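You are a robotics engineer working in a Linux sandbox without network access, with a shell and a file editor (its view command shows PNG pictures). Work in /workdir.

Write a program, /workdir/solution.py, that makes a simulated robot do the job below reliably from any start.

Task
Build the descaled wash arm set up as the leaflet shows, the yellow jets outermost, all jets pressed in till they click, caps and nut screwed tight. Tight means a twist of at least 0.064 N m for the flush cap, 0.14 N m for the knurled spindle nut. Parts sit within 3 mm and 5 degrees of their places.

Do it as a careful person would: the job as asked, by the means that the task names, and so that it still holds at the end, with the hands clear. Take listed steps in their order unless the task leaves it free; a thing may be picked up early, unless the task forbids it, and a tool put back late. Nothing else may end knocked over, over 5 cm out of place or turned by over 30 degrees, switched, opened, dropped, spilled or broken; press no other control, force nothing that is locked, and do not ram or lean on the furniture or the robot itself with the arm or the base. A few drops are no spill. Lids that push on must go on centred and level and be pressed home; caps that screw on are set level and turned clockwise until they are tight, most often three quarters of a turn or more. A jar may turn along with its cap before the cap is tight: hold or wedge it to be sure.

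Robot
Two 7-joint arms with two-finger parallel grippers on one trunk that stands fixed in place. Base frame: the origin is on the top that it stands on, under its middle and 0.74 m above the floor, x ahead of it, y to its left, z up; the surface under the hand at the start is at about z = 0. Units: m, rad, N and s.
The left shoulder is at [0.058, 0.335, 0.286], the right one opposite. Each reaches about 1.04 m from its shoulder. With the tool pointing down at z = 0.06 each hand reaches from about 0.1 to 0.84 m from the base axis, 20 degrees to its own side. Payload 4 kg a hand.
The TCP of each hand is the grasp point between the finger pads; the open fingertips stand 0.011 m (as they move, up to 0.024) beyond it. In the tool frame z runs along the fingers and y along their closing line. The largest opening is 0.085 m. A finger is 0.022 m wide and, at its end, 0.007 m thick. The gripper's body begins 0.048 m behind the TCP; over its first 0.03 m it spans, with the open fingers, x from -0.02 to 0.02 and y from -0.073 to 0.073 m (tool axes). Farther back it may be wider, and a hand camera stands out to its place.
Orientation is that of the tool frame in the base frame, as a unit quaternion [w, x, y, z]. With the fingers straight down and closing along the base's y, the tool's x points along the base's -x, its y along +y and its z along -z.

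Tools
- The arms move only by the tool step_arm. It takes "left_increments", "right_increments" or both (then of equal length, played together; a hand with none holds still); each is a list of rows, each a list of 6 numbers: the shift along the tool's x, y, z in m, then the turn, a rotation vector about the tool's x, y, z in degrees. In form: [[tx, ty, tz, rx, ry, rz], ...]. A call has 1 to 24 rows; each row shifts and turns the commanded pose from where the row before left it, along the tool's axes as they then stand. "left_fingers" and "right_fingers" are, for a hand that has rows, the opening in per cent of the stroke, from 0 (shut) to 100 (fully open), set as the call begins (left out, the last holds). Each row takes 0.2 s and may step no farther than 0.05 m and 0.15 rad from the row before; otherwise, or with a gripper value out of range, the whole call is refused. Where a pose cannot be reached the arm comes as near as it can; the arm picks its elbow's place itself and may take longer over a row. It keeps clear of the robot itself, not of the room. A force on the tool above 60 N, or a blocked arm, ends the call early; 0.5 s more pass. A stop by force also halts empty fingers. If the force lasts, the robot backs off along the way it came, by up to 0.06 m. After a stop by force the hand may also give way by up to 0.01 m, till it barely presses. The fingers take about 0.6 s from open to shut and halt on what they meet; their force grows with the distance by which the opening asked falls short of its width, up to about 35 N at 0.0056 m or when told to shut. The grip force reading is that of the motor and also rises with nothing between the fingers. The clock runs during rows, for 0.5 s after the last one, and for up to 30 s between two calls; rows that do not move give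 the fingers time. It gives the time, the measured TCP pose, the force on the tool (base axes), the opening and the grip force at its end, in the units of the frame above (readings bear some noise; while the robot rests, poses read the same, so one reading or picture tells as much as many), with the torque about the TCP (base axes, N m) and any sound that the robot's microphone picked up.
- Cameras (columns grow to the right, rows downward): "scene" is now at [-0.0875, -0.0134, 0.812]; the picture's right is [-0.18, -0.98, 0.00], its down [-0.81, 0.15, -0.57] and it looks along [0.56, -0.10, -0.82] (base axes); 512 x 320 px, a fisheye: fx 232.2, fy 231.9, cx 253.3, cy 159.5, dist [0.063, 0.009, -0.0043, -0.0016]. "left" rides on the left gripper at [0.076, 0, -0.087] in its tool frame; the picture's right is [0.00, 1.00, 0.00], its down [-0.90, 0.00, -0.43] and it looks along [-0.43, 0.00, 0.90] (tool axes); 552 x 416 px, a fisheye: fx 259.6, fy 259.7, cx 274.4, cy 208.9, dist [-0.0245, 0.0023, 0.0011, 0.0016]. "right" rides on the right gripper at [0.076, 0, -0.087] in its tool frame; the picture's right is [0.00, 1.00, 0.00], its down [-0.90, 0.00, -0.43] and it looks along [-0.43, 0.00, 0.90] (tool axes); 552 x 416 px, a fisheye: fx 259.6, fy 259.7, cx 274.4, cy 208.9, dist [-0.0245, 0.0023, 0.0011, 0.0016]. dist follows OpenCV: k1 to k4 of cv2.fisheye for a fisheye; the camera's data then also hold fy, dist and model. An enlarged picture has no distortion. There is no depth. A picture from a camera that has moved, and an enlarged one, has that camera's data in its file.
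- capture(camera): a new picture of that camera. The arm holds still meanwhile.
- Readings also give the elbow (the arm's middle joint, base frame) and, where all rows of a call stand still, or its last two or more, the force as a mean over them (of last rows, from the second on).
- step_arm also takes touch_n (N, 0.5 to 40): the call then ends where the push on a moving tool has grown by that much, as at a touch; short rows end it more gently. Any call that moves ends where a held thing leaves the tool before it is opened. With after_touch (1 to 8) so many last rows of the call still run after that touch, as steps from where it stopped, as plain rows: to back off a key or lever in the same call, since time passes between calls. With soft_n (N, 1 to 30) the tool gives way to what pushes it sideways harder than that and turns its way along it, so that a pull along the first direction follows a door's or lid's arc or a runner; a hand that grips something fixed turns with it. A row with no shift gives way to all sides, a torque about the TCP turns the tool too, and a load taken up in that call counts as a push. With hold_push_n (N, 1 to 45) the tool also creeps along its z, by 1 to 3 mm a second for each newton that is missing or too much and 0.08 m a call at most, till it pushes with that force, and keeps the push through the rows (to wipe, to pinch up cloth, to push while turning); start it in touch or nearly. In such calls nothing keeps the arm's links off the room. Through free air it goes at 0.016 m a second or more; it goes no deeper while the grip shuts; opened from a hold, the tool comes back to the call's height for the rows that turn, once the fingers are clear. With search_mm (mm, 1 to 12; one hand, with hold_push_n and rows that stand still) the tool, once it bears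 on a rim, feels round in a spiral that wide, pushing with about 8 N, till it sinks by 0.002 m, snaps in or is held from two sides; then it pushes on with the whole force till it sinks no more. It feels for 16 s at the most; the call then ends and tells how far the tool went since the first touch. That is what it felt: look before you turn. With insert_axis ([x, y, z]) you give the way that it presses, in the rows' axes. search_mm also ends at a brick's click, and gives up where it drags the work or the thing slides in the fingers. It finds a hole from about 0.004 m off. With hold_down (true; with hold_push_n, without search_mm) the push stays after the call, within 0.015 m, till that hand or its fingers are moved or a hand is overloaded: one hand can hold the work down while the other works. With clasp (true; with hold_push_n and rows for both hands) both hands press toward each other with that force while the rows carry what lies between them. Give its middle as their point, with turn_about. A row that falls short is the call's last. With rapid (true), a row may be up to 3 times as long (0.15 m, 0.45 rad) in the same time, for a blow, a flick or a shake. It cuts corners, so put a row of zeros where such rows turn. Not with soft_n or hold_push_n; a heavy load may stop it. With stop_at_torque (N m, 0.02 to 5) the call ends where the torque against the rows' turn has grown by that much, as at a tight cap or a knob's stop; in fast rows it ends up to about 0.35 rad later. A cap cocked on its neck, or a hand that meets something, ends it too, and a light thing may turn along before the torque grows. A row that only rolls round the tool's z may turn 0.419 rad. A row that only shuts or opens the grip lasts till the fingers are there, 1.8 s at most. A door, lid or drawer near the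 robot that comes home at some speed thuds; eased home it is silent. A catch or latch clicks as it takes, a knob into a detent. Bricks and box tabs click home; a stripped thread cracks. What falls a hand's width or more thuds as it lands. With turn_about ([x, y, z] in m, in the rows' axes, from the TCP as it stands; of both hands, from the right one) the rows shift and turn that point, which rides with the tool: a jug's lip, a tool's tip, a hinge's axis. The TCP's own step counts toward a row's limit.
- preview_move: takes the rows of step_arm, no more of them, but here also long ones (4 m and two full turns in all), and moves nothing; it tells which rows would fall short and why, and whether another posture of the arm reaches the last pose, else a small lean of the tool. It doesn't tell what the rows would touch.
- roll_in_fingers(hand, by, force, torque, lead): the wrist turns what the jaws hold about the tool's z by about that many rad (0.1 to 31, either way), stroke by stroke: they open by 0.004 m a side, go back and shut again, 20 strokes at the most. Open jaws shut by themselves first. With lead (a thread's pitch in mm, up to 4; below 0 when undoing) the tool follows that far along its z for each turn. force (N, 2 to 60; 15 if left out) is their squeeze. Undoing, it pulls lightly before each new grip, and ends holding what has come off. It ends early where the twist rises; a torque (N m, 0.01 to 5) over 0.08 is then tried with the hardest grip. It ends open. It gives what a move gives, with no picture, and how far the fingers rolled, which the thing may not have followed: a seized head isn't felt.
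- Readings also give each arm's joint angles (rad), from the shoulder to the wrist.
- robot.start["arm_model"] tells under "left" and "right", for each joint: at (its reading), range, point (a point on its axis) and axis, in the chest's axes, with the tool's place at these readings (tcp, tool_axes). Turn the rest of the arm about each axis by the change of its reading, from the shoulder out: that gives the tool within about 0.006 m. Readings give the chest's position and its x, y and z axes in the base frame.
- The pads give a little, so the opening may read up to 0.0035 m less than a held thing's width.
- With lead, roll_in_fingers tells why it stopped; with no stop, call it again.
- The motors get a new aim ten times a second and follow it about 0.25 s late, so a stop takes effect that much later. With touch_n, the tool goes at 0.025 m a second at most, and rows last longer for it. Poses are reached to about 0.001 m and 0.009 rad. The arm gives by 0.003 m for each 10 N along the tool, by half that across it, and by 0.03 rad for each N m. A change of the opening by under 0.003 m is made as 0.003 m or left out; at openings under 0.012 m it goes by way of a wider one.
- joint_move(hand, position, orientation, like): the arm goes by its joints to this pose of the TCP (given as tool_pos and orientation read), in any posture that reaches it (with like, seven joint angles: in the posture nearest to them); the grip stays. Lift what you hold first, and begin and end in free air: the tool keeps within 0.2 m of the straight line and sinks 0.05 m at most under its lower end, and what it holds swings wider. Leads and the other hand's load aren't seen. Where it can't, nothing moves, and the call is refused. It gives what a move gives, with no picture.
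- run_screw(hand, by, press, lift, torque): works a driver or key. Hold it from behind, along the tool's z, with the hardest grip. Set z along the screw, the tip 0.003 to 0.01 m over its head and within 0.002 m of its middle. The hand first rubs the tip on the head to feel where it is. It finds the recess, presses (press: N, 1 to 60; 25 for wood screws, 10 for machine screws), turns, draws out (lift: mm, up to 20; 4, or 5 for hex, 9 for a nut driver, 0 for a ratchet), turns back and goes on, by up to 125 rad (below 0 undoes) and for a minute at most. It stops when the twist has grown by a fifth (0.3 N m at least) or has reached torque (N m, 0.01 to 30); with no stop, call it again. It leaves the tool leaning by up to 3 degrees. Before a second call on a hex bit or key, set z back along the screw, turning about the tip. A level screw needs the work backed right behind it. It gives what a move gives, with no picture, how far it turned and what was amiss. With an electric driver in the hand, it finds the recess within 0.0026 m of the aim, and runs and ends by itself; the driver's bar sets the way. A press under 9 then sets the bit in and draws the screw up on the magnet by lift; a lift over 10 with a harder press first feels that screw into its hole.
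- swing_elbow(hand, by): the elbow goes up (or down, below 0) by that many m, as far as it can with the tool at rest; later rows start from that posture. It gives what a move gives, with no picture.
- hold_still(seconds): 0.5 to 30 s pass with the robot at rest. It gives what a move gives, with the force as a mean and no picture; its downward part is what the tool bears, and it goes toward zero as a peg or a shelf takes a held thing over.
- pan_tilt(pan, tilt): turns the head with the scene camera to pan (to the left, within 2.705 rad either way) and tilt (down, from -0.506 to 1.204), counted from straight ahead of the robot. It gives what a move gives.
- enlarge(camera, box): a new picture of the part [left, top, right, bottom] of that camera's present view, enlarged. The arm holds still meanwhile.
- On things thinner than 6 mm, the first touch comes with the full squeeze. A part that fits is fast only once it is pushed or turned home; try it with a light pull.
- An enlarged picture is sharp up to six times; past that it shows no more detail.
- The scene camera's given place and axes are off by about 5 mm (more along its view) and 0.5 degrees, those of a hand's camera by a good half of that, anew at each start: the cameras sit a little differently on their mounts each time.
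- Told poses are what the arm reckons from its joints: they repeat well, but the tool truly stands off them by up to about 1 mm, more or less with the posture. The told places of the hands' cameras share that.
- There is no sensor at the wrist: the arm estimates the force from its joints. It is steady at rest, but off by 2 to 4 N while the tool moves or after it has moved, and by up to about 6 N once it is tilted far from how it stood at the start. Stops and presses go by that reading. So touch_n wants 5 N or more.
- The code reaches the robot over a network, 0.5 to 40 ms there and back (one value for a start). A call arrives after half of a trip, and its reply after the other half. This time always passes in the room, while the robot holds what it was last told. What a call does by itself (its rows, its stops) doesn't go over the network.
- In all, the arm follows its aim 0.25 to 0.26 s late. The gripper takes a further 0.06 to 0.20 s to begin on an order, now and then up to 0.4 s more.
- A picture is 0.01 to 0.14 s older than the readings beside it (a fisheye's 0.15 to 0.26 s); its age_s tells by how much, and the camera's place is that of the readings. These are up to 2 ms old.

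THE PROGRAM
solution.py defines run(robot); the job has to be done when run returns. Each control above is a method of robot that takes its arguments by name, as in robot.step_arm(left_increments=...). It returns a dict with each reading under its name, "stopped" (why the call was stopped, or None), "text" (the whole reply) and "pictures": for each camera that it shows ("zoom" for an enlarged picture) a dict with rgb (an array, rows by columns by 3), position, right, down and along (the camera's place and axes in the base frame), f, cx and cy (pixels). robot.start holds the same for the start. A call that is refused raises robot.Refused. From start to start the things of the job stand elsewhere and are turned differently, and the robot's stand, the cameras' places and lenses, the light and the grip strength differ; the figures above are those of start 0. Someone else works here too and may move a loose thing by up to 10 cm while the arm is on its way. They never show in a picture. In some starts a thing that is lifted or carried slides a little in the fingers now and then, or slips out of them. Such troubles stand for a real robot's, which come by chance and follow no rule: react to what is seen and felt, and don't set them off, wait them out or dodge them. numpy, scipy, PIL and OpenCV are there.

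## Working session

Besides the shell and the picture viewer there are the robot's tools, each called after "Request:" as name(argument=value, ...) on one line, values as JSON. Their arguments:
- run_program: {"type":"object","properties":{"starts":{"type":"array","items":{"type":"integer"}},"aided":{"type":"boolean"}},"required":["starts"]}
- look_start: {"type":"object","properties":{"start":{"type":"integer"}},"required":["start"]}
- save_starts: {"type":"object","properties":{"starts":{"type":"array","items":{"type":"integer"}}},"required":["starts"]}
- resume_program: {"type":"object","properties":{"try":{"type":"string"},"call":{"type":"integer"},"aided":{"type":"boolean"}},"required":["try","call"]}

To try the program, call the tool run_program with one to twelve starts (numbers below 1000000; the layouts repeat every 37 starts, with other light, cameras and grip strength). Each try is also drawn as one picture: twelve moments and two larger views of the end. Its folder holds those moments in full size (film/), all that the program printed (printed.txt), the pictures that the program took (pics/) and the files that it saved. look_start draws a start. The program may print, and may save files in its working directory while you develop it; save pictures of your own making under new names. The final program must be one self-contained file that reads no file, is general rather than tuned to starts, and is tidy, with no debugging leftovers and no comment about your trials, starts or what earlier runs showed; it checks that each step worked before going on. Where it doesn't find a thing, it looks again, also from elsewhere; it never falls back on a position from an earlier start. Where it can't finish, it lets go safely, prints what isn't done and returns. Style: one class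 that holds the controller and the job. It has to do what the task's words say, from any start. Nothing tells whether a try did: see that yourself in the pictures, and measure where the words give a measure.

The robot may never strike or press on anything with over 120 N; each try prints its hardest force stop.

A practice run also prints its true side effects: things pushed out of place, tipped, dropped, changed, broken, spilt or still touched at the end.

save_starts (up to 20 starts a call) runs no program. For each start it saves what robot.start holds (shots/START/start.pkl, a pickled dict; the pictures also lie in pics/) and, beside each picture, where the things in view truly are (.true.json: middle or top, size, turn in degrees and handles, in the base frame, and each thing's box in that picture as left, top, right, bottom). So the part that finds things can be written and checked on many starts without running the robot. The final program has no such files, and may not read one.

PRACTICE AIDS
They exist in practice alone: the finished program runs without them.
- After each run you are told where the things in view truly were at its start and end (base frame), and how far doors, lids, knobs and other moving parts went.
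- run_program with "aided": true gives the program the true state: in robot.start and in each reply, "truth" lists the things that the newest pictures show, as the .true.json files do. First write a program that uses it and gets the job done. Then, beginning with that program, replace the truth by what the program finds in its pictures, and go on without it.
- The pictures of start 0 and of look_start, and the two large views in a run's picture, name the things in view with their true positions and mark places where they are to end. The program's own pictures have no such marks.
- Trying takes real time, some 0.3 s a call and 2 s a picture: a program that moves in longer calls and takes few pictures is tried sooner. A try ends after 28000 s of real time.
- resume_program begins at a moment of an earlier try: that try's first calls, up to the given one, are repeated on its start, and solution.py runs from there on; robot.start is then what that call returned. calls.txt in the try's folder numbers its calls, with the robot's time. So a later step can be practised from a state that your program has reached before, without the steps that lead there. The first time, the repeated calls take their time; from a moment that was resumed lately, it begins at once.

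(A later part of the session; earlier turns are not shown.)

```bash
cd /workdir; cat src/20_world.py src/30_move.py src/50_plan.py
```

```text
    # ---- What is in the way

    def set_plate(self, plate):
        """The plate with its spindle and cradles, and the walls of the corner that it is bolted in."""
        self.plate = plate
        self.room = [block(plate, (-2000, 2000), (LEFT_WALL, 2000), (0, 2000)),
                     block(plate, (BACK_WALL, 2000), (-2000, 2000), (0, 2000)),
                     block(plate, (-35, 35), (-200, 200), (0, 10)), post(plate, 0, 0, 22, (0, 19)),
                     post(plate, 0, 0, 14, (0, SHOULDER_TOP)), post(plate, 0, 0, 6, (0, SPINDLE_TOP))]
        for x, y in SIDES:
            self.room += [block(plate, (0, 26.5 * x), (142 * y, 158 * y), (0, 38)),
                          block(plate, (19 * x, 26.5 * x), (142 * y, 158 * y), (0, 57)),
                          post(plate, 24 * x, 185 * y, 5, (0, 12))]

    @staticmethod
    def part_solids(kind, pose):
        if kind in BARS:
            bar = BARS[kind]
            studs = [post(pose, 0, sign * y, bar.stud, (0, bar.stud_top)) for y in bar.studs for sign in (-1, 1)]
            return studs + [block(pose, (-bar.side, bar.side), (-bar.reach, bar.reach), (0, bar.deck)),
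                            post(pose, 0, 0, bar.radius, (0, bar.height))]
        profile = SHAPES[kind].profile
        return [post(pose, 0, 0, radius, (low, high)) for (radius, low), (_, high) in zip(profile, profile[1:])
                if high - low > 1]

    @staticmethod
    def part_spheres(kind):
        if kind in BARS:
            bar = BARS[kind]
            return np.array([(0, y, 12, bar.side + 6) for y in np.linspace(8 - bar.reach, bar.reach - 8, 27)]
                            + [(0, 0, 12, bar.radius + 3)])
        shape = SHAPES[kind]
        return np.array([(0, 0, shape.height / 2, math.hypot(shape.radius, shape.height / 2))])

    def solids_of(self, parts, but=()):
        return [solid for part in parts if not any(part is other for other in but)
                for solid in self.part_solids(part.kind, part.pose)]

    def solids(self, *but):
        """Everything known to stand on or around the table, but for the given parts and the held one."""
        but += (self.held.part,) if self.held else ()
        return self.stand + self.room + self.fixtures + self.solids_of(self.parts, but)

    @staticmethod
    def hand_gaps(poses, opening, solids):
        """Clearance of the fingers and of the rest of the hand."""
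        return [sphere_gaps(carry(poses, spheres[:, :3]), spheres[:, 3], solids, far).min(axis=1)
                for spheres, far in zip(hand_spheres(opening), (6.0, 25.0))]

    def capsules(self, hand):
        """An arm as it stands, as (start, end, radius)."""
        pose, places, _ = (value[0] for value in self.chain(hand, self.joints(hand)[None]))
        return [(places[0], places[1], 60), (places[1], places[3], 60), (places[3], places[5], 58),
                (places[5], carry(pose, (0, 0, -150)), 60), (*carry(pose, [(20, 0, -130), (0, 0, -40)]), 88)]

    def arm_gaps(self, hand, postures, solids, load=None, parked=True):
        """Spheres of the arm with the clearance of each: of the links from everything, of the hand and its load
        from the two arms. parked: the other arm will make way."""
        poses, places, _ = self.chain(hand, postures)
        shares = np.linspace(0, 1, 6)[:, None]
        links = np.concatenate([places[:, None, a] + shares * (places[:, None, b] - places[:, None, a])
                                for a, b in ((1, 3), (3, 5))], axis=1)[:, 2:]
        radii = np.array([58, 58, 58, 66, 66, 58, 54, 52, 52, 60])
        gaps = sphere_gaps(links, radii, [solid for solid in solids if solid.high[2] > 100 or solid.low[2] < -50])
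        spheres = HAND_OUTLINE if load is None else np.vstack([HAND_OUTLINE, load])
        centres = carry(poses, spheres[:, :3])
        own = [segment_distance(centres, places[:, None, a], places[:, None, b]) for a, b in ((0, 1), (1, 3))]
        gaps = np.hstack([gaps, np.minimum(*own) - spheres[:, 3] - 62])
        centres, radii = np.concatenate([links, centres], axis=1), np.append(radii, spheres[:, 3])
        for start, end, radius in self.capsules(HANDS[hand == 'left'])[:1 if parked else None]:
            gaps = np.minimum(gaps, segment_distance(centres, start, end) - radii - radius - 10)
        return centres, gaps

    def load_spheres(self, hand):
        if self.held is None or self.held.hand != hand:
            return None
        spheres = self.part_spheres(self.held.part.kind)
        return np.column_stack([carry(np.linalg.inv(self.held.grip), spheres[:, :3]), spheres[:, 3]])

    def travel_gaps(self, hand, postures, solids):
        """Spheres of the whole arm and its load with the clearance of each. A load has to stay over the table."""
        load = self.load_spheres(hand)
        fingers, body = hand_spheres(self.opening(hand))
        spheres = np.vstack([fingers[::3], body] + ([] if load is None else [load]))
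        centres = carry(self.chain(hand, postures)[0], spheres[:, :3])
        gaps = sphere_gaps(centres, spheres[:, 3], solids, 35.0)
        if load is not None:
            gaps[:, -1] = np.minimum(gaps[:, -1], carry(np.linalg.inv(self.plate), centres[:, -1])[:, 0] - TABLE_EDGE)
        links, link_gaps = self.arm_gaps(hand, postures, solids, load, parked=False)
        return np.concatenate([centres, links], axis=1), np.hstack([gaps, link_gaps])

    def posture_costs(self, hand, postures, solids):
        """How awkward postures are; infinite where they can't be used."""
        centres, gaps = self.arm_gaps(hand, postures, solids)
        slack, gaps = self.slack(hand, postures), gaps.min(axis=1)
        round_mast = ((centres[..., 0] < -60) & (centres[..., 1] * self.arms[hand].base[1] < 0)).any(axis=1)
        costs = 10 * np.sum(np.maximum((0.5, 0.3, 0.5, 0.25, 0.5, 0.25, 0.5) - slack, 0) ** 2, axis=1)
        costs += 2 * np.maximum(1 - gaps / 50, 0) ** 2 + 3 * np.maximum(0.45 - np.abs(postures[:, 5]), 0)
        costs += 0.3 * np.maximum(np.abs(postures[:, 1]) - 0.8, 0) + 60 * np.maximum(0.09 - slack.min(axis=1), 0)
        usable = (slack.min(axis=1) > 0.03) & (gaps > 0) & ~self.droops(hand, postures)
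        return np.where(usable, costs + 4 * round_mast, np.inf)

    def postures_for(self, hand, poses, costs, solids, rise=0.0, most=120):
        """Good postures for tool poses from which the tool can go straight up by rise, as arrays of pose
        numbers, joint angles at the top and costs."""
        postures, index = self.rough_postures(hand, poses)
        usable = self.slack(hand, postures).min(axis=1) > -0.03
        postures, index = np.clip(postures[usable], *(self.arms[hand].limits + (0.04, -0.04)).T), index[usable]
        rough = self.posture_costs(hand, postures, solids) + costs[index]
        order = np.argsort(rough)[:np.isfinite(rough).sum()]
        kinds = index[order] * 4 + 2 * (postures[order, 1] > 0) + (postures[order, 2] > 0)
        order = order[np.sort(np.unique(kinds, return_index=True)[1])][:most]
        postures, index = postures[order], index[order]
        worst, rise = np.zeros(len(index)), np.broadcast_to(rise, len(poses))[index]
        for share in np.linspace(0, 1, 1 + math.ceil(rise.max(initial=0) / 45)):
            postures, reached = self.follow(hand, postures, raised(poses[index], share * rise))
            worst = np.maximum(worst, np.where(reached, self.posture_costs(hand, postures, solids), np.inf))
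        good = np.isfinite(worst)
        return index[good], postures[good], (worst + costs[index])[good]

    @staticmethod
    def joint_distance(first, second):
        return np.linalg.norm((first - second) * (1, 1.3, 0.8, 1, 0.6, 0.7, 0.3), axis=-1)

    # ---- Moving

    def leg_postures(self, start, end):
        levers = (600, 700, 500, 600, 330, 350, 200 if self.held and self.held.part.kind in BARS else 90)
        return np.linspace(start, end, 3 + int(np.linalg.norm((end - start) * levers) / 14))

    def route(self, hand, goal, detour=False):
        """Postures that lead to the goal along straight joint moves, clear of everything. detour: not the plain way."""
        start, solids = self.joints(hand), self.solids()
        ends = np.array([start, goal])
        (end_centres, end_gaps), end_poses = self.travel_gaps(hand, ends, solids), self.chain(hand, ends)[0]

        def free(postures, margin):
            centres, gaps = self.travel_gaps(hand, postures, solids)
            relief = end_gaps - 3 + 0.12 * np.linalg.norm(centres[:, None] - end_centres, axis=3)
            return (gaps > np.minimum(margin, relief.min(axis=1))).all(axis=1)

        tries = ((28, 0, 0), (28, 40, 0.15), (20, 120, 0.4), (12, 300, 0.8), (6, 500, 1.3))
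        for margin, count, spread in tries[2 * detour:]:
            shares = np.append([0, 0, 1, 1], self.random.uniform(-0.05, 1.05, count))[:, None]
            nodes = start + shares * (goal - start)
            nodes[4:] += self.random.normal(0, spread, (count, 7))
            poses = self.chain(hand, nodes)[0]
            poses[:, 2, 3] = np.maximum(poses[:, 2, 3], end_poses[:, 2, 3].min()) + np.append(
                [50, 120, 50, 120], self.random.uniform(0, 150 + 200 * spread, count))
            for _ in range(2):
                nodes = self.follow(hand, nodes, poses)[0]
            nodes[4::4, 1] = 0
            nodes = np.vstack([nodes] + [ends * (1, 0, 1, bend, 1, bend, 1) for bend in (1, 0.5, 0.15) if count > 100])
            nodes = nodes[(self.slack(hand, nodes).min(axis=1) > 0.1) & ~self.droops(hand, nodes)]
            nodes = np.vstack([ends, nodes[free(nodes, margin + 3)]])
            heights = self.chain(hand, nodes)[0][:, 2, 3]
            costs = self.joint_distance(nodes[:, None], nodes) + 0.3 + (0.004 if self.held else 0) * heights
            costs[0, 1] += 9 * detour
            checked = set()
            while len(checked) < 60 + count:
                before = dijkstra(costs, indices=0, return_predecessors=True)[1]
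                if before[1] < 0:
                    break
                path = [1]
                while path[0]:
                    path.insert(0, before[path[0]])
                for a, b in zip(path, path[1:]):
                    if (a, b) not in checked:
                        checked.add((a, b))
                        leg = self.leg_postures(nodes[a], nodes[b])
                        if (not (free(leg[::4], margin).all() and free(leg, margin).all())
                                or self.droops(hand, np.array(self.split_leg(hand, nodes[a], nodes[b]))).any()):
                            costs[a, b] = costs[b, a] = np.inf
                            break
                else:
                    return [posture for a, b in zip(path, path[1:])
                            for posture in self.split_leg(hand, nodes[a], nodes[b])]
        return None

    def split_leg(self, hand, start, end):
        """Cuts a joint move into pieces along which the tool stays near the straight line."""
        tips = self.chain(hand, np.linspace(start, end, 15))[0][:, :3, 3]
        if (np.abs(end - start).max() < 1.9 and segment_distance(tips, tips[0], tips[-1]).max() < 120
                and tips[:, 2].min() > tips[[0, -1], 2].min() - 25):
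            return [end]
        middle = (start + end) / 2
        return self.split_leg(hand, start, middle) + self.split_leg(hand, middle, end)

    def travel(self, hand, goal):
        """Takes the arm to a posture through free air."""
        self.make_way(hand, goal)
        for attempt in range(5):
            path = self.route(hand, goal, attempt > 1)
            if path is None:
                break
            if all(self.joint_leg(hand, posture) for posture in path):
                return
            if self.held:
                self.check_held()
        raise Trouble(f'the {hand} arm finds no way')

    def joint_leg(self, hand, posture, halvings=2):
        """One straight joint move, in pieces if it is refused; tells whether it ends in the posture."""
        pose = self.chain(hand, posture[None])[0][0]
        x, y, z, w = Rotation.from_matrix(pose[:3, :3]).as_quat().tolist()
        try:
            reply = self.call('joint_move', hand=hand, position=((pose[:3, 3] + self.offsets[hand]) / 1000).tolist(),
                              orientation=[w, x, y, z], like=posture.tolist())
        except self.robot.Refused:
            pieces = np.linspace(self.joints(hand), posture, 3)[1:]
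            return (halvings > 0 and not self.droops(hand, pieces).any()
                    and all(self.joint_leg(hand, piece, halvings - 1) for piece in pieces))
        return not reply['stopped'] and np.abs(self.joints(hand) - posture).max() < 0.45

    def make_way(self, hand, goal):
        """Parks the other arm if it is near the way to a posture."""
        leg = np.linspace(self.joints(hand), goal, 12)
        poses, places, _ = self.chain(hand, leg)
        points = np.concatenate([places[:, 3:], poses[:, None, :3, 3]], axis=1)
        other = HANDS[hand == 'left']
        if self.parked != other and any((segment_distance(points, start, end) < radius + 280).any()
                                        for start, end, radius in self.capsules(other)[2:]):
            self.park(other)
        if self.parked == hand:
            self.parked = None

    def park(self, hand):
        """Takes an arm up and away from the work."""
        now, solids = self.joints(hand), self.solids()
        goals = np.array([(swing, lean, twist, 1.3, 0, 1.6, roll) for swing in np.arange(-2.7, 2.8, 0.3)
                          for lean in (-0.3, 0, 0.3) for twist in np.arange(-2.4, 2.5, 0.4)
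                          for roll in [np.clip(now[6], -2.5, 2.5)]])
        poses, places, _ = self.chain(hand, goals)
        rivals = [self.arms[HANDS[hand == 'left']].base, self.plate[:3, 3]]
        distance = sum(np.minimum(np.linalg.norm((points - rival)[:, :2], axis=1), 750)
                       for points in (poses[:, :3, 3], places[:, 3]) for rival in rivals)
        gaps = [self.travel_gaps(hand, each, solids)[1].min(axis=1) for each in np.linspace(now, goals, 8)[2:]]
        costs = 0.3 * self.joint_distance(goals, now) - distance / 150 + 0.8 * (np.min(gaps, axis=0) < 10)
        costs += np.where(gaps[-1] < 34, np.inf, self.posture_costs(hand, goals, solids))
        for goal in goals[np.argsort(costs)[:16:5]]:
            path = self.route(hand, goal)
            if path and all(self.joint_leg(hand, posture) for posture in path):
                self.parked = hand
                return

    def glide(self, hand, goal, stride=20.0, opening=None, **options):
        """Moves the tool straight to a pose, stride mm a row; gives the reason if the move is stopped."""
        start = self.tool(hand)
        shift = goal[:3, 3] - start[:3, 3]
        turn = Rotation.from_matrix(start[:3, :3].T @ goal[:3, :3]).as_rotvec(degrees=True)
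        count = max(1, math.ceil(max(np.linalg.norm(shift) / stride, np.linalg.norm(turn) / min(stride, 6))))
        rows = [np.append(shift @ (start @ turned(turn, k / count))[:3, :3] / 1000, turn) / count for k in range(count)]
        for k in range(0, count, 24):
            stopped = self.step(hand, rows[k:k + 24], opening, **options)['stopped']
            if stopped:
                return stopped
        return None

    def step(self, hand, rows, opening=None, **options):
        if opening is not None:
            options[hand + '_fingers'] = float(np.clip(100 * opening / FULL_OPENING, 0, 100))
        return self.call('step_arm', **{hand + '_increments': np.asarray(rows, float).tolist()}, **options)

    def set_fingers(self, hand, opening):
        return self.step(hand, np.zeros((3, 6)), opening)

    def settle(self, hand, goal):
        """Moves the tool to a pose in free air and takes out what is left of the error."""
        for _ in range(3):
            error = np.linalg.inv(self.tool(hand)) @ goal
            if np.linalg.norm(error[:3, 3]) < 0.35 and Rotation.from_matrix(error[:3, :3]).magnitude() < 0.006:
                return
            if self.glide(hand, goal):
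                raise Trouble(f'the {hand} hand was stopped')
        if np.linalg.norm(self.tool(hand)[:3, 3] - goal[:3, 3]) > 2:
            raise Trouble(f'the {hand} hand falls short')

    # ---- Choosing grips. A hold is the tool's pose in the part's frame.

    @staticmethod
    def side_hold(shape, slant, spin, floor, seated):
        """Hold across a round part from its +x side, the tool slanted from the part's axis by that many degrees, as
        deep as the floor allows. spin: the part's pose; seated: the pads must stay clear of the part's seat."""
        tip = fingertip(2 * shape.radius)
        axes = (turned(EY, slant) @ turned(EY, 180))[:3, :3]
        offsets = np.array([(x, 0, tip - depth) for x in np.arange(-9, 9.1, 1.5) for depth in np.arange(-2, 14, 0.5)])
        holds = frame(np.mean(shape.band) * UP - offsets @ axes.T, axes)
        heights = np.linspace(*shape.band, 12)
        line = carry(np.linalg.inv(holds), np.outer(heights, UP))
        inside = np.minimum(11 - np.abs(line[..., 0]), tip - line[..., 2])
        scores = np.clip(inside / 3, 0, 1).mean(axis=1) + 0.01 * np.minimum(inside, 8).mean(axis=1)
        scores -= 0.001 * np.abs(offsets[:, 0])
        corners = carry(holds, [(x, y * (shape.radius + 7), tip) for x in (-11, 11) for y in (-1, 1)])
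        scores[carry(spin, corners)[..., 2].min(axis=1) < floor] = -1
        if slant > 90:
            scores[corners[..., 0].min(axis=1) < 1.3 - shape.radius] = -1  # the part can only be laid down
        if seated:
            scores[corners[..., 2].min(axis=1) < shape.lowest] = -1
            seat = carry(np.linalg.inv(holds), (0, 0, shape.band[0] - 1))[:, 0]
            if shape.radius < 10:
                scores[np.minimum(11 - np.abs(seat[:, 0]), tip - seat[:, 2]) > -1] = -1
        best = np.argmax(scores)
        return holds[best], scores[best]

    @staticmethod
    def foot_level(kind, pose):
        """Height of a round part's lowest point."""
        radii, heights = np.transpose(SHAPES[kind].profile)
        return pose[2, 3] + np.min(heights * pose[2, 2] - radii * math.sqrt(max(1 - pose[2, 2] ** 2, 0)))

    @staticmethod
    def spins(kind, pose):
        """The frames that stand for one and the same pose of a part."""
        if kind in BARS:
            return pose @ turned(UP, [0, 180])
        return along(pose[:3, 3], pose[:3, 2]) @ turned(UP, np.arange(0, 360, 15) if abs(pose[2, 2]) > 0.7 else [0])

    def grips(self, kind, pose, slants, seated):
        """Ways to take a part: records of the part's frame, the hold, the width held and a cost. Those with the same
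        style can be set down alike."""
        grips, flips = [], turned(UP, [0, 180])
        if kind in BARS:
            bar = BARS[kind]
            for spin, slant, flip in itertools.product(self.spins(kind, pose), slants, range(2)):
                axes = (turned(EX, -slant) @ turned(UP, 90) @ turned(EY, 180))[:3, :3]
                corner = (0, bar.radius + 9, 2.0)
                hold = frame(corner - axes @ (0, 0, fingertip(2 * bar.side)) + 11 * math.sin(math.radians(slant)) * UP,
                             axes)
                grips.append(Record(spin=spin, hold=hold @ flips[flip], width=2 * bar.side, cost=slant / 100,
                                    style=(slant, flip)))
            return grips
        shape, floor, upright = SHAPES[kind], self.foot_level(kind, pose), abs(pose[2, 2]) > 0.995
        for slant, shy in itertools.product(slants, (1.3, 4.5)):
            found = None
            for spin in self.spins(kind, pose):
                if found is None or not upright:
                    found = self.side_hold(shape, slant, spin, floor + shy, seated)
                hold, score = found
                lean = angle_between((spin @ hold)[:3, 2], -UP)
                if score > 0.3 and lean < 65:
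                    cost = 3 * (1.1 - score) + (lean / 60) ** 2 + 3 * abs(spin[2, 1]) + 0.1 * shy
                    grips += [Record(spin=spin, hold=hold @ flips[flip], width=2 * shape.radius, cost=cost,
                                     style=(slant, flip, seated)) for flip in range(2)]
        return grips

    def pinches(self, kind, pose):
        """Ways to take a lying part across whichever sides come. It may turn in such a grip, so they serve just to
        shift it."""
        spin, floor, grips = along(pose[:3, 3], pose[:3, 2]), self.foot_level(kind, pose), []
        points = carry(spin, SHAPES[kind].rings.reshape(-1, 3))
        heading = math.degrees(math.atan2(spin[1, 2], spin[0, 2]))
        for yaw, lean in itertools.product(range(0, 360, 15), (0, -15, 15, -30, 30, -45, 45, -60, 60)):
            axes = (turned(UP, heading + yaw) @ turned(EY, 180 + lean))[:3, :3]
            across = points @ axes[:, 1]
            first, second = (points[np.abs(across - end) < 0.7].mean(axis=0) for end in (across.min(), across.max()))
            width, skew = math.ceil(np.ptp(across)), abs((first - second) @ axes[:, 0])
            for shift, shy in itertools.product((0, -3.5, 3.5, -7, 7), (1.5, 4.5)):
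                tip = (first + second) / 2 + shift * axes[:, 0]
                depth = min((floor + shy + 11 * abs(axes[2, 0]) - tip[2]) / axes[2, 2], 12)
                if depth > 2.5 and abs(shift) + skew / 2 < 10.5:
                    hold = np.linalg.inv(spin) @ frame(tip + (depth - fingertip(width)) * axes[:, 2], axes)
                    grips.append(Record(spin=spin, hold=hold, width=width, style=('pinch', yaw, lean, shift, shy),
                                        cost=skew / 8 + (lean / 60) ** 2 + abs(shift) / 10 + 0.1 * shy))
        return grips

    def has_failed(self, hand, poses):
        """Which tool poses are much like one that has not worked in this step."""
        failed = np.zeros(len(poses), bool)
        for way in self.setbacks:
            error = np.linalg.inv(way.pose) @ poses
            failed |= (way.hand == hand) & (np.linalg.norm(error[:, :3, 3], axis=1) < 25) & (
                np.trace(error, axis1=1, axis2=2) > 3.75)
        return failed

    def reaches(self, hands, poses, widths, costs, solids, top, plays=((16, 0), (10, 0.4), (5, 1.5))):
        """Ways to bring the open hand straight down on tool poses, as records. They begin at the height top, or
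        as much higher as the fingers need to open fully."""
        poses, widths, costs = np.array(poses), np.array(widths), np.array(costs, float)
        openings, extra = np.zeros(len(poses)), np.full(len(poses), np.inf)
        rises = np.maximum(top - poses[:, 2, 3], 30)
        for width in np.unique(widths):
            chosen = np.flatnonzero(widths == width)
            fingers, body = self.hand_gaps(poses[chosen], width, solids)
            chosen = left = chosen[(fingers > 0.3) & (body > 0)]
            for _ in range(4):
                gaps = [self.hand_gaps(raised(poses[left], rises[left]), each, solids) for each in (50, FULL_OPENING)]
                left = left[np.min(gaps, axis=(0, 1)) < 5]
                rises[left] += 25
            for play, penalty in plays:
                left, least = chosen[np.isinf(extra[chosen])], FAR
                for share in (0, 0.06, 0.15, 0.3, 0.5, 0.75, 1):
                    fingers, body = self.hand_gaps(raised(poses[left], share * rises[left]), width + play, solids)
                    clear = (fingers > 0.8) & (body > 0)
                    left, least = left[clear], np.minimum(least, body)[clear]
                openings[left], extra[left] = width + play, penalty + 1.5 * np.maximum(1 - least / 15, 0) ** 2
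        ways = []
        for hand in hands:
            usable = np.flatnonzero(np.isfinite(extra) & ~self.has_failed(hand, poses))
            found = self.postures_for(hand, poses[usable], (costs + extra)[usable], solids, rises[usable], most=400)
            ways += [Record(hand=hand, number=k, pose=poses[k], opening=openings[k], rise=rises[k], posture=posture,
                            cost=cost) for k, posture, cost in zip(usable[found[0]], *found[1:])]
        return sorted(ways, key=lambda way: way.cost)

    def pick_ways(self, grips, solids):
        """Ways to take a part with one of the grips, and to lift it clear, also of the spindle."""
        if not grips:
            return []
        poses, foot = [grip.spin @ grip.hold for grip in grips], grips[0].spin[:3, 3]
        threaded = np.linalg.norm((foot - self.plate[:3, 3])[:2]) < 12
        ways = self.reaches(HANDS, poses, [grip.width for grip in grips], [grip.cost for grip in grips], solids,
                            poses[0][2, 3] + max(70, threaded * (SPINDLE_TOP + 35 - foot[2])))
        for way in ways:
            way.grip = grips[way.number]
        return ways

    def put_ways(self, hands, kind, goals, grips, solids, top):
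        """Ways to set a part down at one of the goal poses, for each of the holds."""
        options = [(k, spin, grip) for k, goal in enumerate(goals) for spin in self.spins(kind, goal) for grip in grips
                   if spin[2, :3] @ grip.hold[:3, 2] < -0.4]
        if not options:
            return []
        poses = np.array([spin @ grip.hold for _, spin, grip in options])
        ways = self.reaches(hands, poses, [grip.width for _, _, grip in options],
                            (angle_between(poses[:, :3, 2], -UP) / 60) ** 2
                            + (angle_between(poses[:, :3, :3] @ CAMERA[:3, 3], UP) / 90) ** 2, solids,
                            top + poses[:, 2, 3] - goals[0][2, 3])
        for way in ways:
            way.goal, way.spin, way.grip = options[way.number]
            way.cost += 5 * (kind in TWISTS) * max(2.7 - self.wrist_room(way.hand, way.posture), 0)
        return ways

    @staticmethod
    def styles(grips):
        """The first grip of each of the first styles."""
        styles = {}
        for grip in grips:
            if len(styles) < 30:
                styles.setdefault(grip.style, grip)
        return styles

    def best_pair(self, kind, picks, goals, solids, top):
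        """The pick that goes best with a way to set the part down, with that way; or None."""
        best = (np.inf, None)
        for hand in HANDS:
            mine = [pick for pick in picks if pick.hand == hand]
            styles = self.styles(pick.grip for pick in mine)
            puts = self.put_ways([hand], kind, goals, list(styles.values()), solids, top)
            for style in styles:
                first, second = ([way for way in ways if way.grip.style == style] for ways in (mine, puts))
                if second:
                    starts, ends = (np.array([way.posture for way in ways]) for ways in (first, second))
                    costs = np.add.outer([way.cost for way in first], [way.cost for way in second])
                    costs += 0.1 * self.joint_distance(starts, self.joints(hand))[:, None]
                    costs += (1.0 if kind in BARS else 0.3) * self.joint_distance(starts[:, None], ends)
                    a, b = np.unravel_index(np.argmin(costs), costs.shape)
                    best = min(best, (costs[a, b], (first[a], second[b])), key=lambda pair: pair[0])
        return best[1]

    def press_ways(self, spot, opening, slants, solids, top, hands=HANDS):
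        """Ways to bring the fingertips down on a spot."""
        poses, costs = [], []
        for slant, yaw, flip in itertools.product(slants, range(0, 360, 15), (0, 180)):
            if slant or not flip:
                tips = frame(spot) @ turned(UP, yaw) @ turned(EY, slant + 180)
                poses.append(tips @ frame((11 if slant else 0, 0, -fingertip(opening))) @ turned(UP, flip))
                costs.append(slant / 20)
        return self.reaches(hands, poses, [opening] * len(poses), costs, solids, top, plays=[(0, 0)])
```

```bash
cd /workdir; cat src/60_hand.py
```

```text
    # ---- Taking and setting down

    def sink(self, hand, depth, stride, touch=8):
        """Lowers the tool by depth or till it touches something; gives the way that is left."""
        goal = raised(self.tool(hand), -depth)
        if depth > 0:
            self.glide(hand, goal, stride, touch_n=touch)
        return self.tool(hand)[2, 3] - goal[2, 3]

    def rise(self, hand, height, stride=12):
        """Lifts the tool straight up to a height."""
        for _ in range(3):
            if self.tool(hand)[2, 3] < height - 2:
                self.glide(hand, raised(self.tool(hand), height - self.tool(hand)[2, 3]), stride)

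    def approach(self, way):
        self.attempt = way
        self.travel(way.hand, way.posture)

    def withdraw(self, way):
        """Opens the fingers and goes back up."""
        self.set_fingers(way.hand, way.opening)
        self.rise(way.hand, self.tool(way.hand)[2, 3] + 15, 4)
        self.rise(way.hand, way.pose[2, 3] + way.rise)

    def held_pose(self):
        return self.tool(self.held.hand) @ np.linalg.inv(self.held.grip)

    def take(self, part, way):
        """Checks that a part still lies as planned, grips it and lifts it."""
        hand, bar = way.hand, part.kind in BARS
        self.approach(way)
        self.set_fingers(hand, FULL_OPENING)
        view = self.zoom(hand, way.pose[:3, 3], 260 if bar else 90)
        found = self.fit(part.kind, part.pose, [view], (0.8, 0.8, 0.4) + (0.3 if bar else 1.5,) * 3, 2.5,
                         solids=self.solids(part))
        if found.support < 0.4 and not part.doubted:
            part.doubted = True
            self.locate(part)
            raise Trouble(f'the {part.kind} may have moved')
        change = found.pose @ np.linalg.inv(part.pose) if found.support >= 0.4 else np.eye(4)
        goal, part.doubted = change @ way.pose, False
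        self.set_fingers(hand, way.opening)
        stopped = self.glide(hand, raised(goal, 22), 5, touch_n=12)
        if not stopped:
            self.settle(hand, raised(goal, 22))
        if stopped or self.sink(hand, 22, 2.5, 10) > 2.5:
            self.withdraw(way)
            self.locate(part)
            raise Trouble(f'the fingers met something beside the {part.kind}')
        self.set_fingers(hand, 0)
        pinched = way.grip.style[0] == 'pinch'
        if not (-14 if pinched else -3.5) < self.opening(hand) - way.grip.width < 1.5:
            self.withdraw(way)
            self.locate(part)
            raise Trouble(f'the fingers missed the {part.kind}')
        grip = np.linalg.inv(change @ way.grip.spin) @ self.tool(hand)
        grip[:3, 3] += grip[:3, 1] * ((way.grip.hold - grip)[:3, 3] @ grip[:3, 1])
        self.held = Record(hand=hand, part=part, grip=grip, width=self.opening(hand), pinched=pinched)
        self.glide(hand, raised(self.tool(hand), 10), 2.5)
        self.rise(hand, goal[2, 3] + way.rise)
        self.check_held()

    def check_held(self):
        """Makes sure that the fingers are not empty."""
        held = self.held
        if (12 if held.pinched else held.width - 4) < self.opening(held.hand) < held.width + 4:
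            held.part.pose = self.held_pose()
            return
        self.held = None
        self.rise(held.hand, SPINDLE_TOP + 50)
        self.lose(held.part, self.tool(held.hand)[:3, 3])
        raise Trouble(f'the {held.part.kind} slipped out of the fingers')

    def gauge_grip(self, view):
        """Measures how the held part lies in the fingers. It is more apt to slide in them than to turn."""
        part, tool = self.held.part, self.tool(self.held.hand)
        bar, best = part.kind in BARS, Record(support=0)
        for turn, z, x in itertools.product((0, -4, 4) if bar else (0, -12, 12), (0, 4), (0, -4, 4)):
            if best.support < (0.5 if bar else 0.6):
                start = tool @ frame((x, 0, z)) @ turned(EY, turn) @ np.linalg.inv(self.held.grip)
                found = self.fit(part.kind, start, [view], (1.6, 1.2, 1.6, 0.7, 4 if turn else 1, 0.7), 2.5,
                                 tool[:3, :3])
                found.support -= 0.05 * any((x, z)) + 0.15 * bool(turn)
                best = max(best, found, key=lambda fit: fit.support)
        if best.support > 0.35:
            self.held.grip, part.pose = np.linalg.inv(best.pose) @ tool, best.pose

    def over(self, way, height):
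        """The tool's pose with the held part over its place and its foot at a height."""
        return raised(way.spin @ self.held.grip, height - way.spin[2, 3])

    def hand_clear(self, *poses):
        fingers, body = self.hand_gaps(np.array(poses), self.held.width, self.solids())
        return fingers.min() > -1.5 and body.min() > -3

    def sidestep(self, way, rim):
        """A tool pose over the held part's place from which the camera sees that place past the part."""
        pose, kind = self.over(way, rim + 25), self.held.part.kind
        ahead = unit(pose[:3, 1 if kind in BARS else 0] * (1, 1, 0))
        for shift in (55, -55) if kind in BARS else (0, 15, 25, 35, 45):
            aside = frame(-shift * ahead) @ pose
            solids = self.part_solids(kind, aside @ np.linalg.inv(self.held.grip))
            if self.hand_clear(raised(aside, -5)) and not self.hidden(
                    (aside @ CAMERA)[None, :3, 3], np.append(way.spin[:2, 3], rim), solids, 4.0)[0]:
                return aside
        return pose

    def aim(self, way, rim, base=None):
        """From over its place, measures the held part and the base that it goes on in one and the same picture."""
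        part = self.held.part
        for _ in range(2):
            before = self.held.grip
            self.settle(way.hand, self.sidestep(way, rim) if base else self.over(way, rim + 25))
            self.check_held()
            centre = (self.middle(part) + (*way.spin[:2, 3], rim)) / 2
            view = self.zoom(way.hand, centre, 220 if part.kind in BARS else 100)
            self.gauge_grip(view)
            if not self.hand_clear(self.over(way, rim + 25), way.spin @ self.held.grip):
                raise Trouble(f'the {part.kind} has shifted in the fingers')
            if np.linalg.norm((before - self.held.grip)[:3, 3]) < 4:
                break
        if base:
            found = self.fit(base.kind, base.pose, [view], (1, 1, 0.4, 0, 0, 0.1), 2.5,
                             solids=self.solids_of(self.parts, [base]))
            if found.support > 0.3:
                way.spin = found.pose @ np.linalg.inv(way.base) @ way.spin
                way.base = found.pose
        self.settle(way.hand, self.over(way, rim + 25))

    def lower(self, way, height, stride):
        """Lowers the held part's foot to a height; gives the way that is left."""
        left = self.sink(way.hand, self.held_pose()[2, 3] - height, stride)
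        self.check_held()
        return left

    def release(self, way):
        self.held.part.pose, self.held = self.held_pose(), None
        self.withdraw(way)

    def set_aside(self, way):
        """Sets the held part down on the table."""
        part = self.held.part
        self.approach(way)
        if self.held.pinched:
            self.settle(way.hand, self.over(way, way.spin[2, 3] + 25))
        else:
            self.aim(way, way.spin[2, 3])
        self.lower(way, way.spin[2, 3] + 5, 4)
        self.lower(way, way.spin[2, 3] - 1, 1)
        self.release(way)
        self.used.append(way.spin[:3, 3])
        self.locate(part)

    def feel_in(self, hand):
        """Feels round for the hole while the held part bears on a rim."""
        down = self.tool(hand)[2, :3] * -1
        self.step(hand, np.zeros((4, 6)), hold_push_n=9, search_mm=4, insert_axis=down.tolist())

    def pass_rim(self, way, rim, depth):
        """Lowers the held part past a rim until its foot is so deep in; tells whether it got there."""
        if self.held_pose()[2, 3] > rim + 7:
            for _ in range(3):
                if self.lower(way, rim + 5, 5) < 2:
                    break
                self.glide(way.hand, raised(self.tool(way.hand), 2), 2)
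            if rim == CRADLE_TOP or rim == way.rim:
                self.settle(way.hand, self.over(way, rim + 5))
        if self.lower(way, rim - depth, 1.2) > 1.5:
            self.feel_in(way.hand)
            self.check_held()
            self.lower(way, rim - depth, 1.2)
        return self.held_pose()[2, 3] < rim - depth + 1.5

    def insert(self, way, rims, base):
        """Brings the held part to its place and lowers it past rims, given as height and depth."""
        self.approach(way)
        way.base, way.rim = base.pose, rims[0][0]
        for _ in range(4):
            self.aim(way, way.rim, base)
            if all(self.pass_rim(way, *rim) for rim in rims):
                return
            self.glide(way.hand, raised(self.tool(way.hand), way.rim + 25 - self.held_pose()[2, 3]), 6)
        raise Trouble(f'the {self.held.part.kind} does not go in')

    def handiest(self, ways, task):
        if not ways:
            raise Trouble(f'no hand can {task}')
        return min(ways, key=lambda way: way.cost + 0.3 * self.joint_distance(way.posture, self.joints(way.hand))
                   + (way.hand == self.parked))

    def press(self, part, goal):
        """Presses a jet or a bush home with the fingertips; tells whether it clicked or took the whole force."""
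        opening, limit = (16, 42) if part.kind == 'bush' else (0, 50)
        top = carry(goal, SHAPES[part.kind].height * UP)
        way = self.handiest(self.press_ways(top, opening, (0, 25), self.solids(part), SPINDLE_TOP + 50),
                            f'press the {part.kind}')
        self.approach(way)
        self.set_fingers(way.hand, opening)
        self.settle(way.hand, raised(way.pose, self.middle(part)[2] - top[2] + SHAPES[part.kind].height / 2 + 8))
        idle, home = self.force(way.hand)[2], False
        while not home and self.tool(way.hand)[2, 3] > way.pose[2, 3] - 5:
            reply = self.step(way.hand, [np.append(-0.0018 * self.tool(way.hand)[2, :3], (0, 0, 0))])
            home = 'snap' in reply['text'] or 'click' in reply['text'] or self.force(way.hand)[2] - idle > limit
            if reply['stopped'] and 'left the tool' not in reply['stopped']:
                break
        self.rise(way.hand, self.tool(way.hand)[2, 3] + 20, 4)
        self.rise(way.hand, way.pose[2, 3] + way.rise)
        part.pose = goal
        return home

    def straddle(self, part, goal, grips, above):
        """Brings open fingers down round a part that sits so far above its place; gives the way."""
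        way = self.handiest(self.put_ways(HANDS, part.kind, [goal], grips, self.solids(part), goal[2, 3] + 50),
                            f'turn the {part.kind}')
        self.approach(way)
        self.set_fingers(way.hand, way.opening)
        self.settle(way.hand, raised(way.pose, above + 25))
        if self.sink(way.hand, 25, 2.5, 10) > 2.5:
            self.withdraw(way)
            self.locate(part, fitted=True)
            raise Trouble(f'the fingers met something beside the {part.kind}')
        return way

    def tighten(self, part, goal):
        """Screws a cap or the nut down; tells whether it then withstands the twist, twice."""
        above = np.clip(part.pose[2, 3] - goal[2, 3], 1, STARTED[part.kind]) + 1
        way = self.straddle(part, goal, self.fitting_grips(part.kind, goal)[:2], above)
        rolled, angle, tight = [], 2 * math.pi * (above + 2) / PITCHES[part.kind], False
        while not tight and len(rolled) < 12 and sum(rolled) < angle - 0.5:
            reply = self.call('roll_in_fingers', hand=way.hand, by=min(angle - sum(rolled), 25), force=20,
                              torque=TWISTS[part.kind], lead=PITCHES[part.kind])
            rolled.append(reply['fingers rolled'])
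            tight = len(rolled) > 1 and max(rolled[-2:]) < 0.15
        self.withdraw(way)
        part.pose = goal
        return tight

    def swing_back(self, part, goal):
        """Turns a wash arm into line by closing the fingers over its place."""
        grips = [Record(hold=grip.hold, width=60) for grip in self.fitting_grips(part.kind, goal)]
        way = self.straddle(part, goal, grips, 1)
        self.set_fingers(way.hand, 2 * BARS[part.kind].side)
        self.withdraw(way)
```

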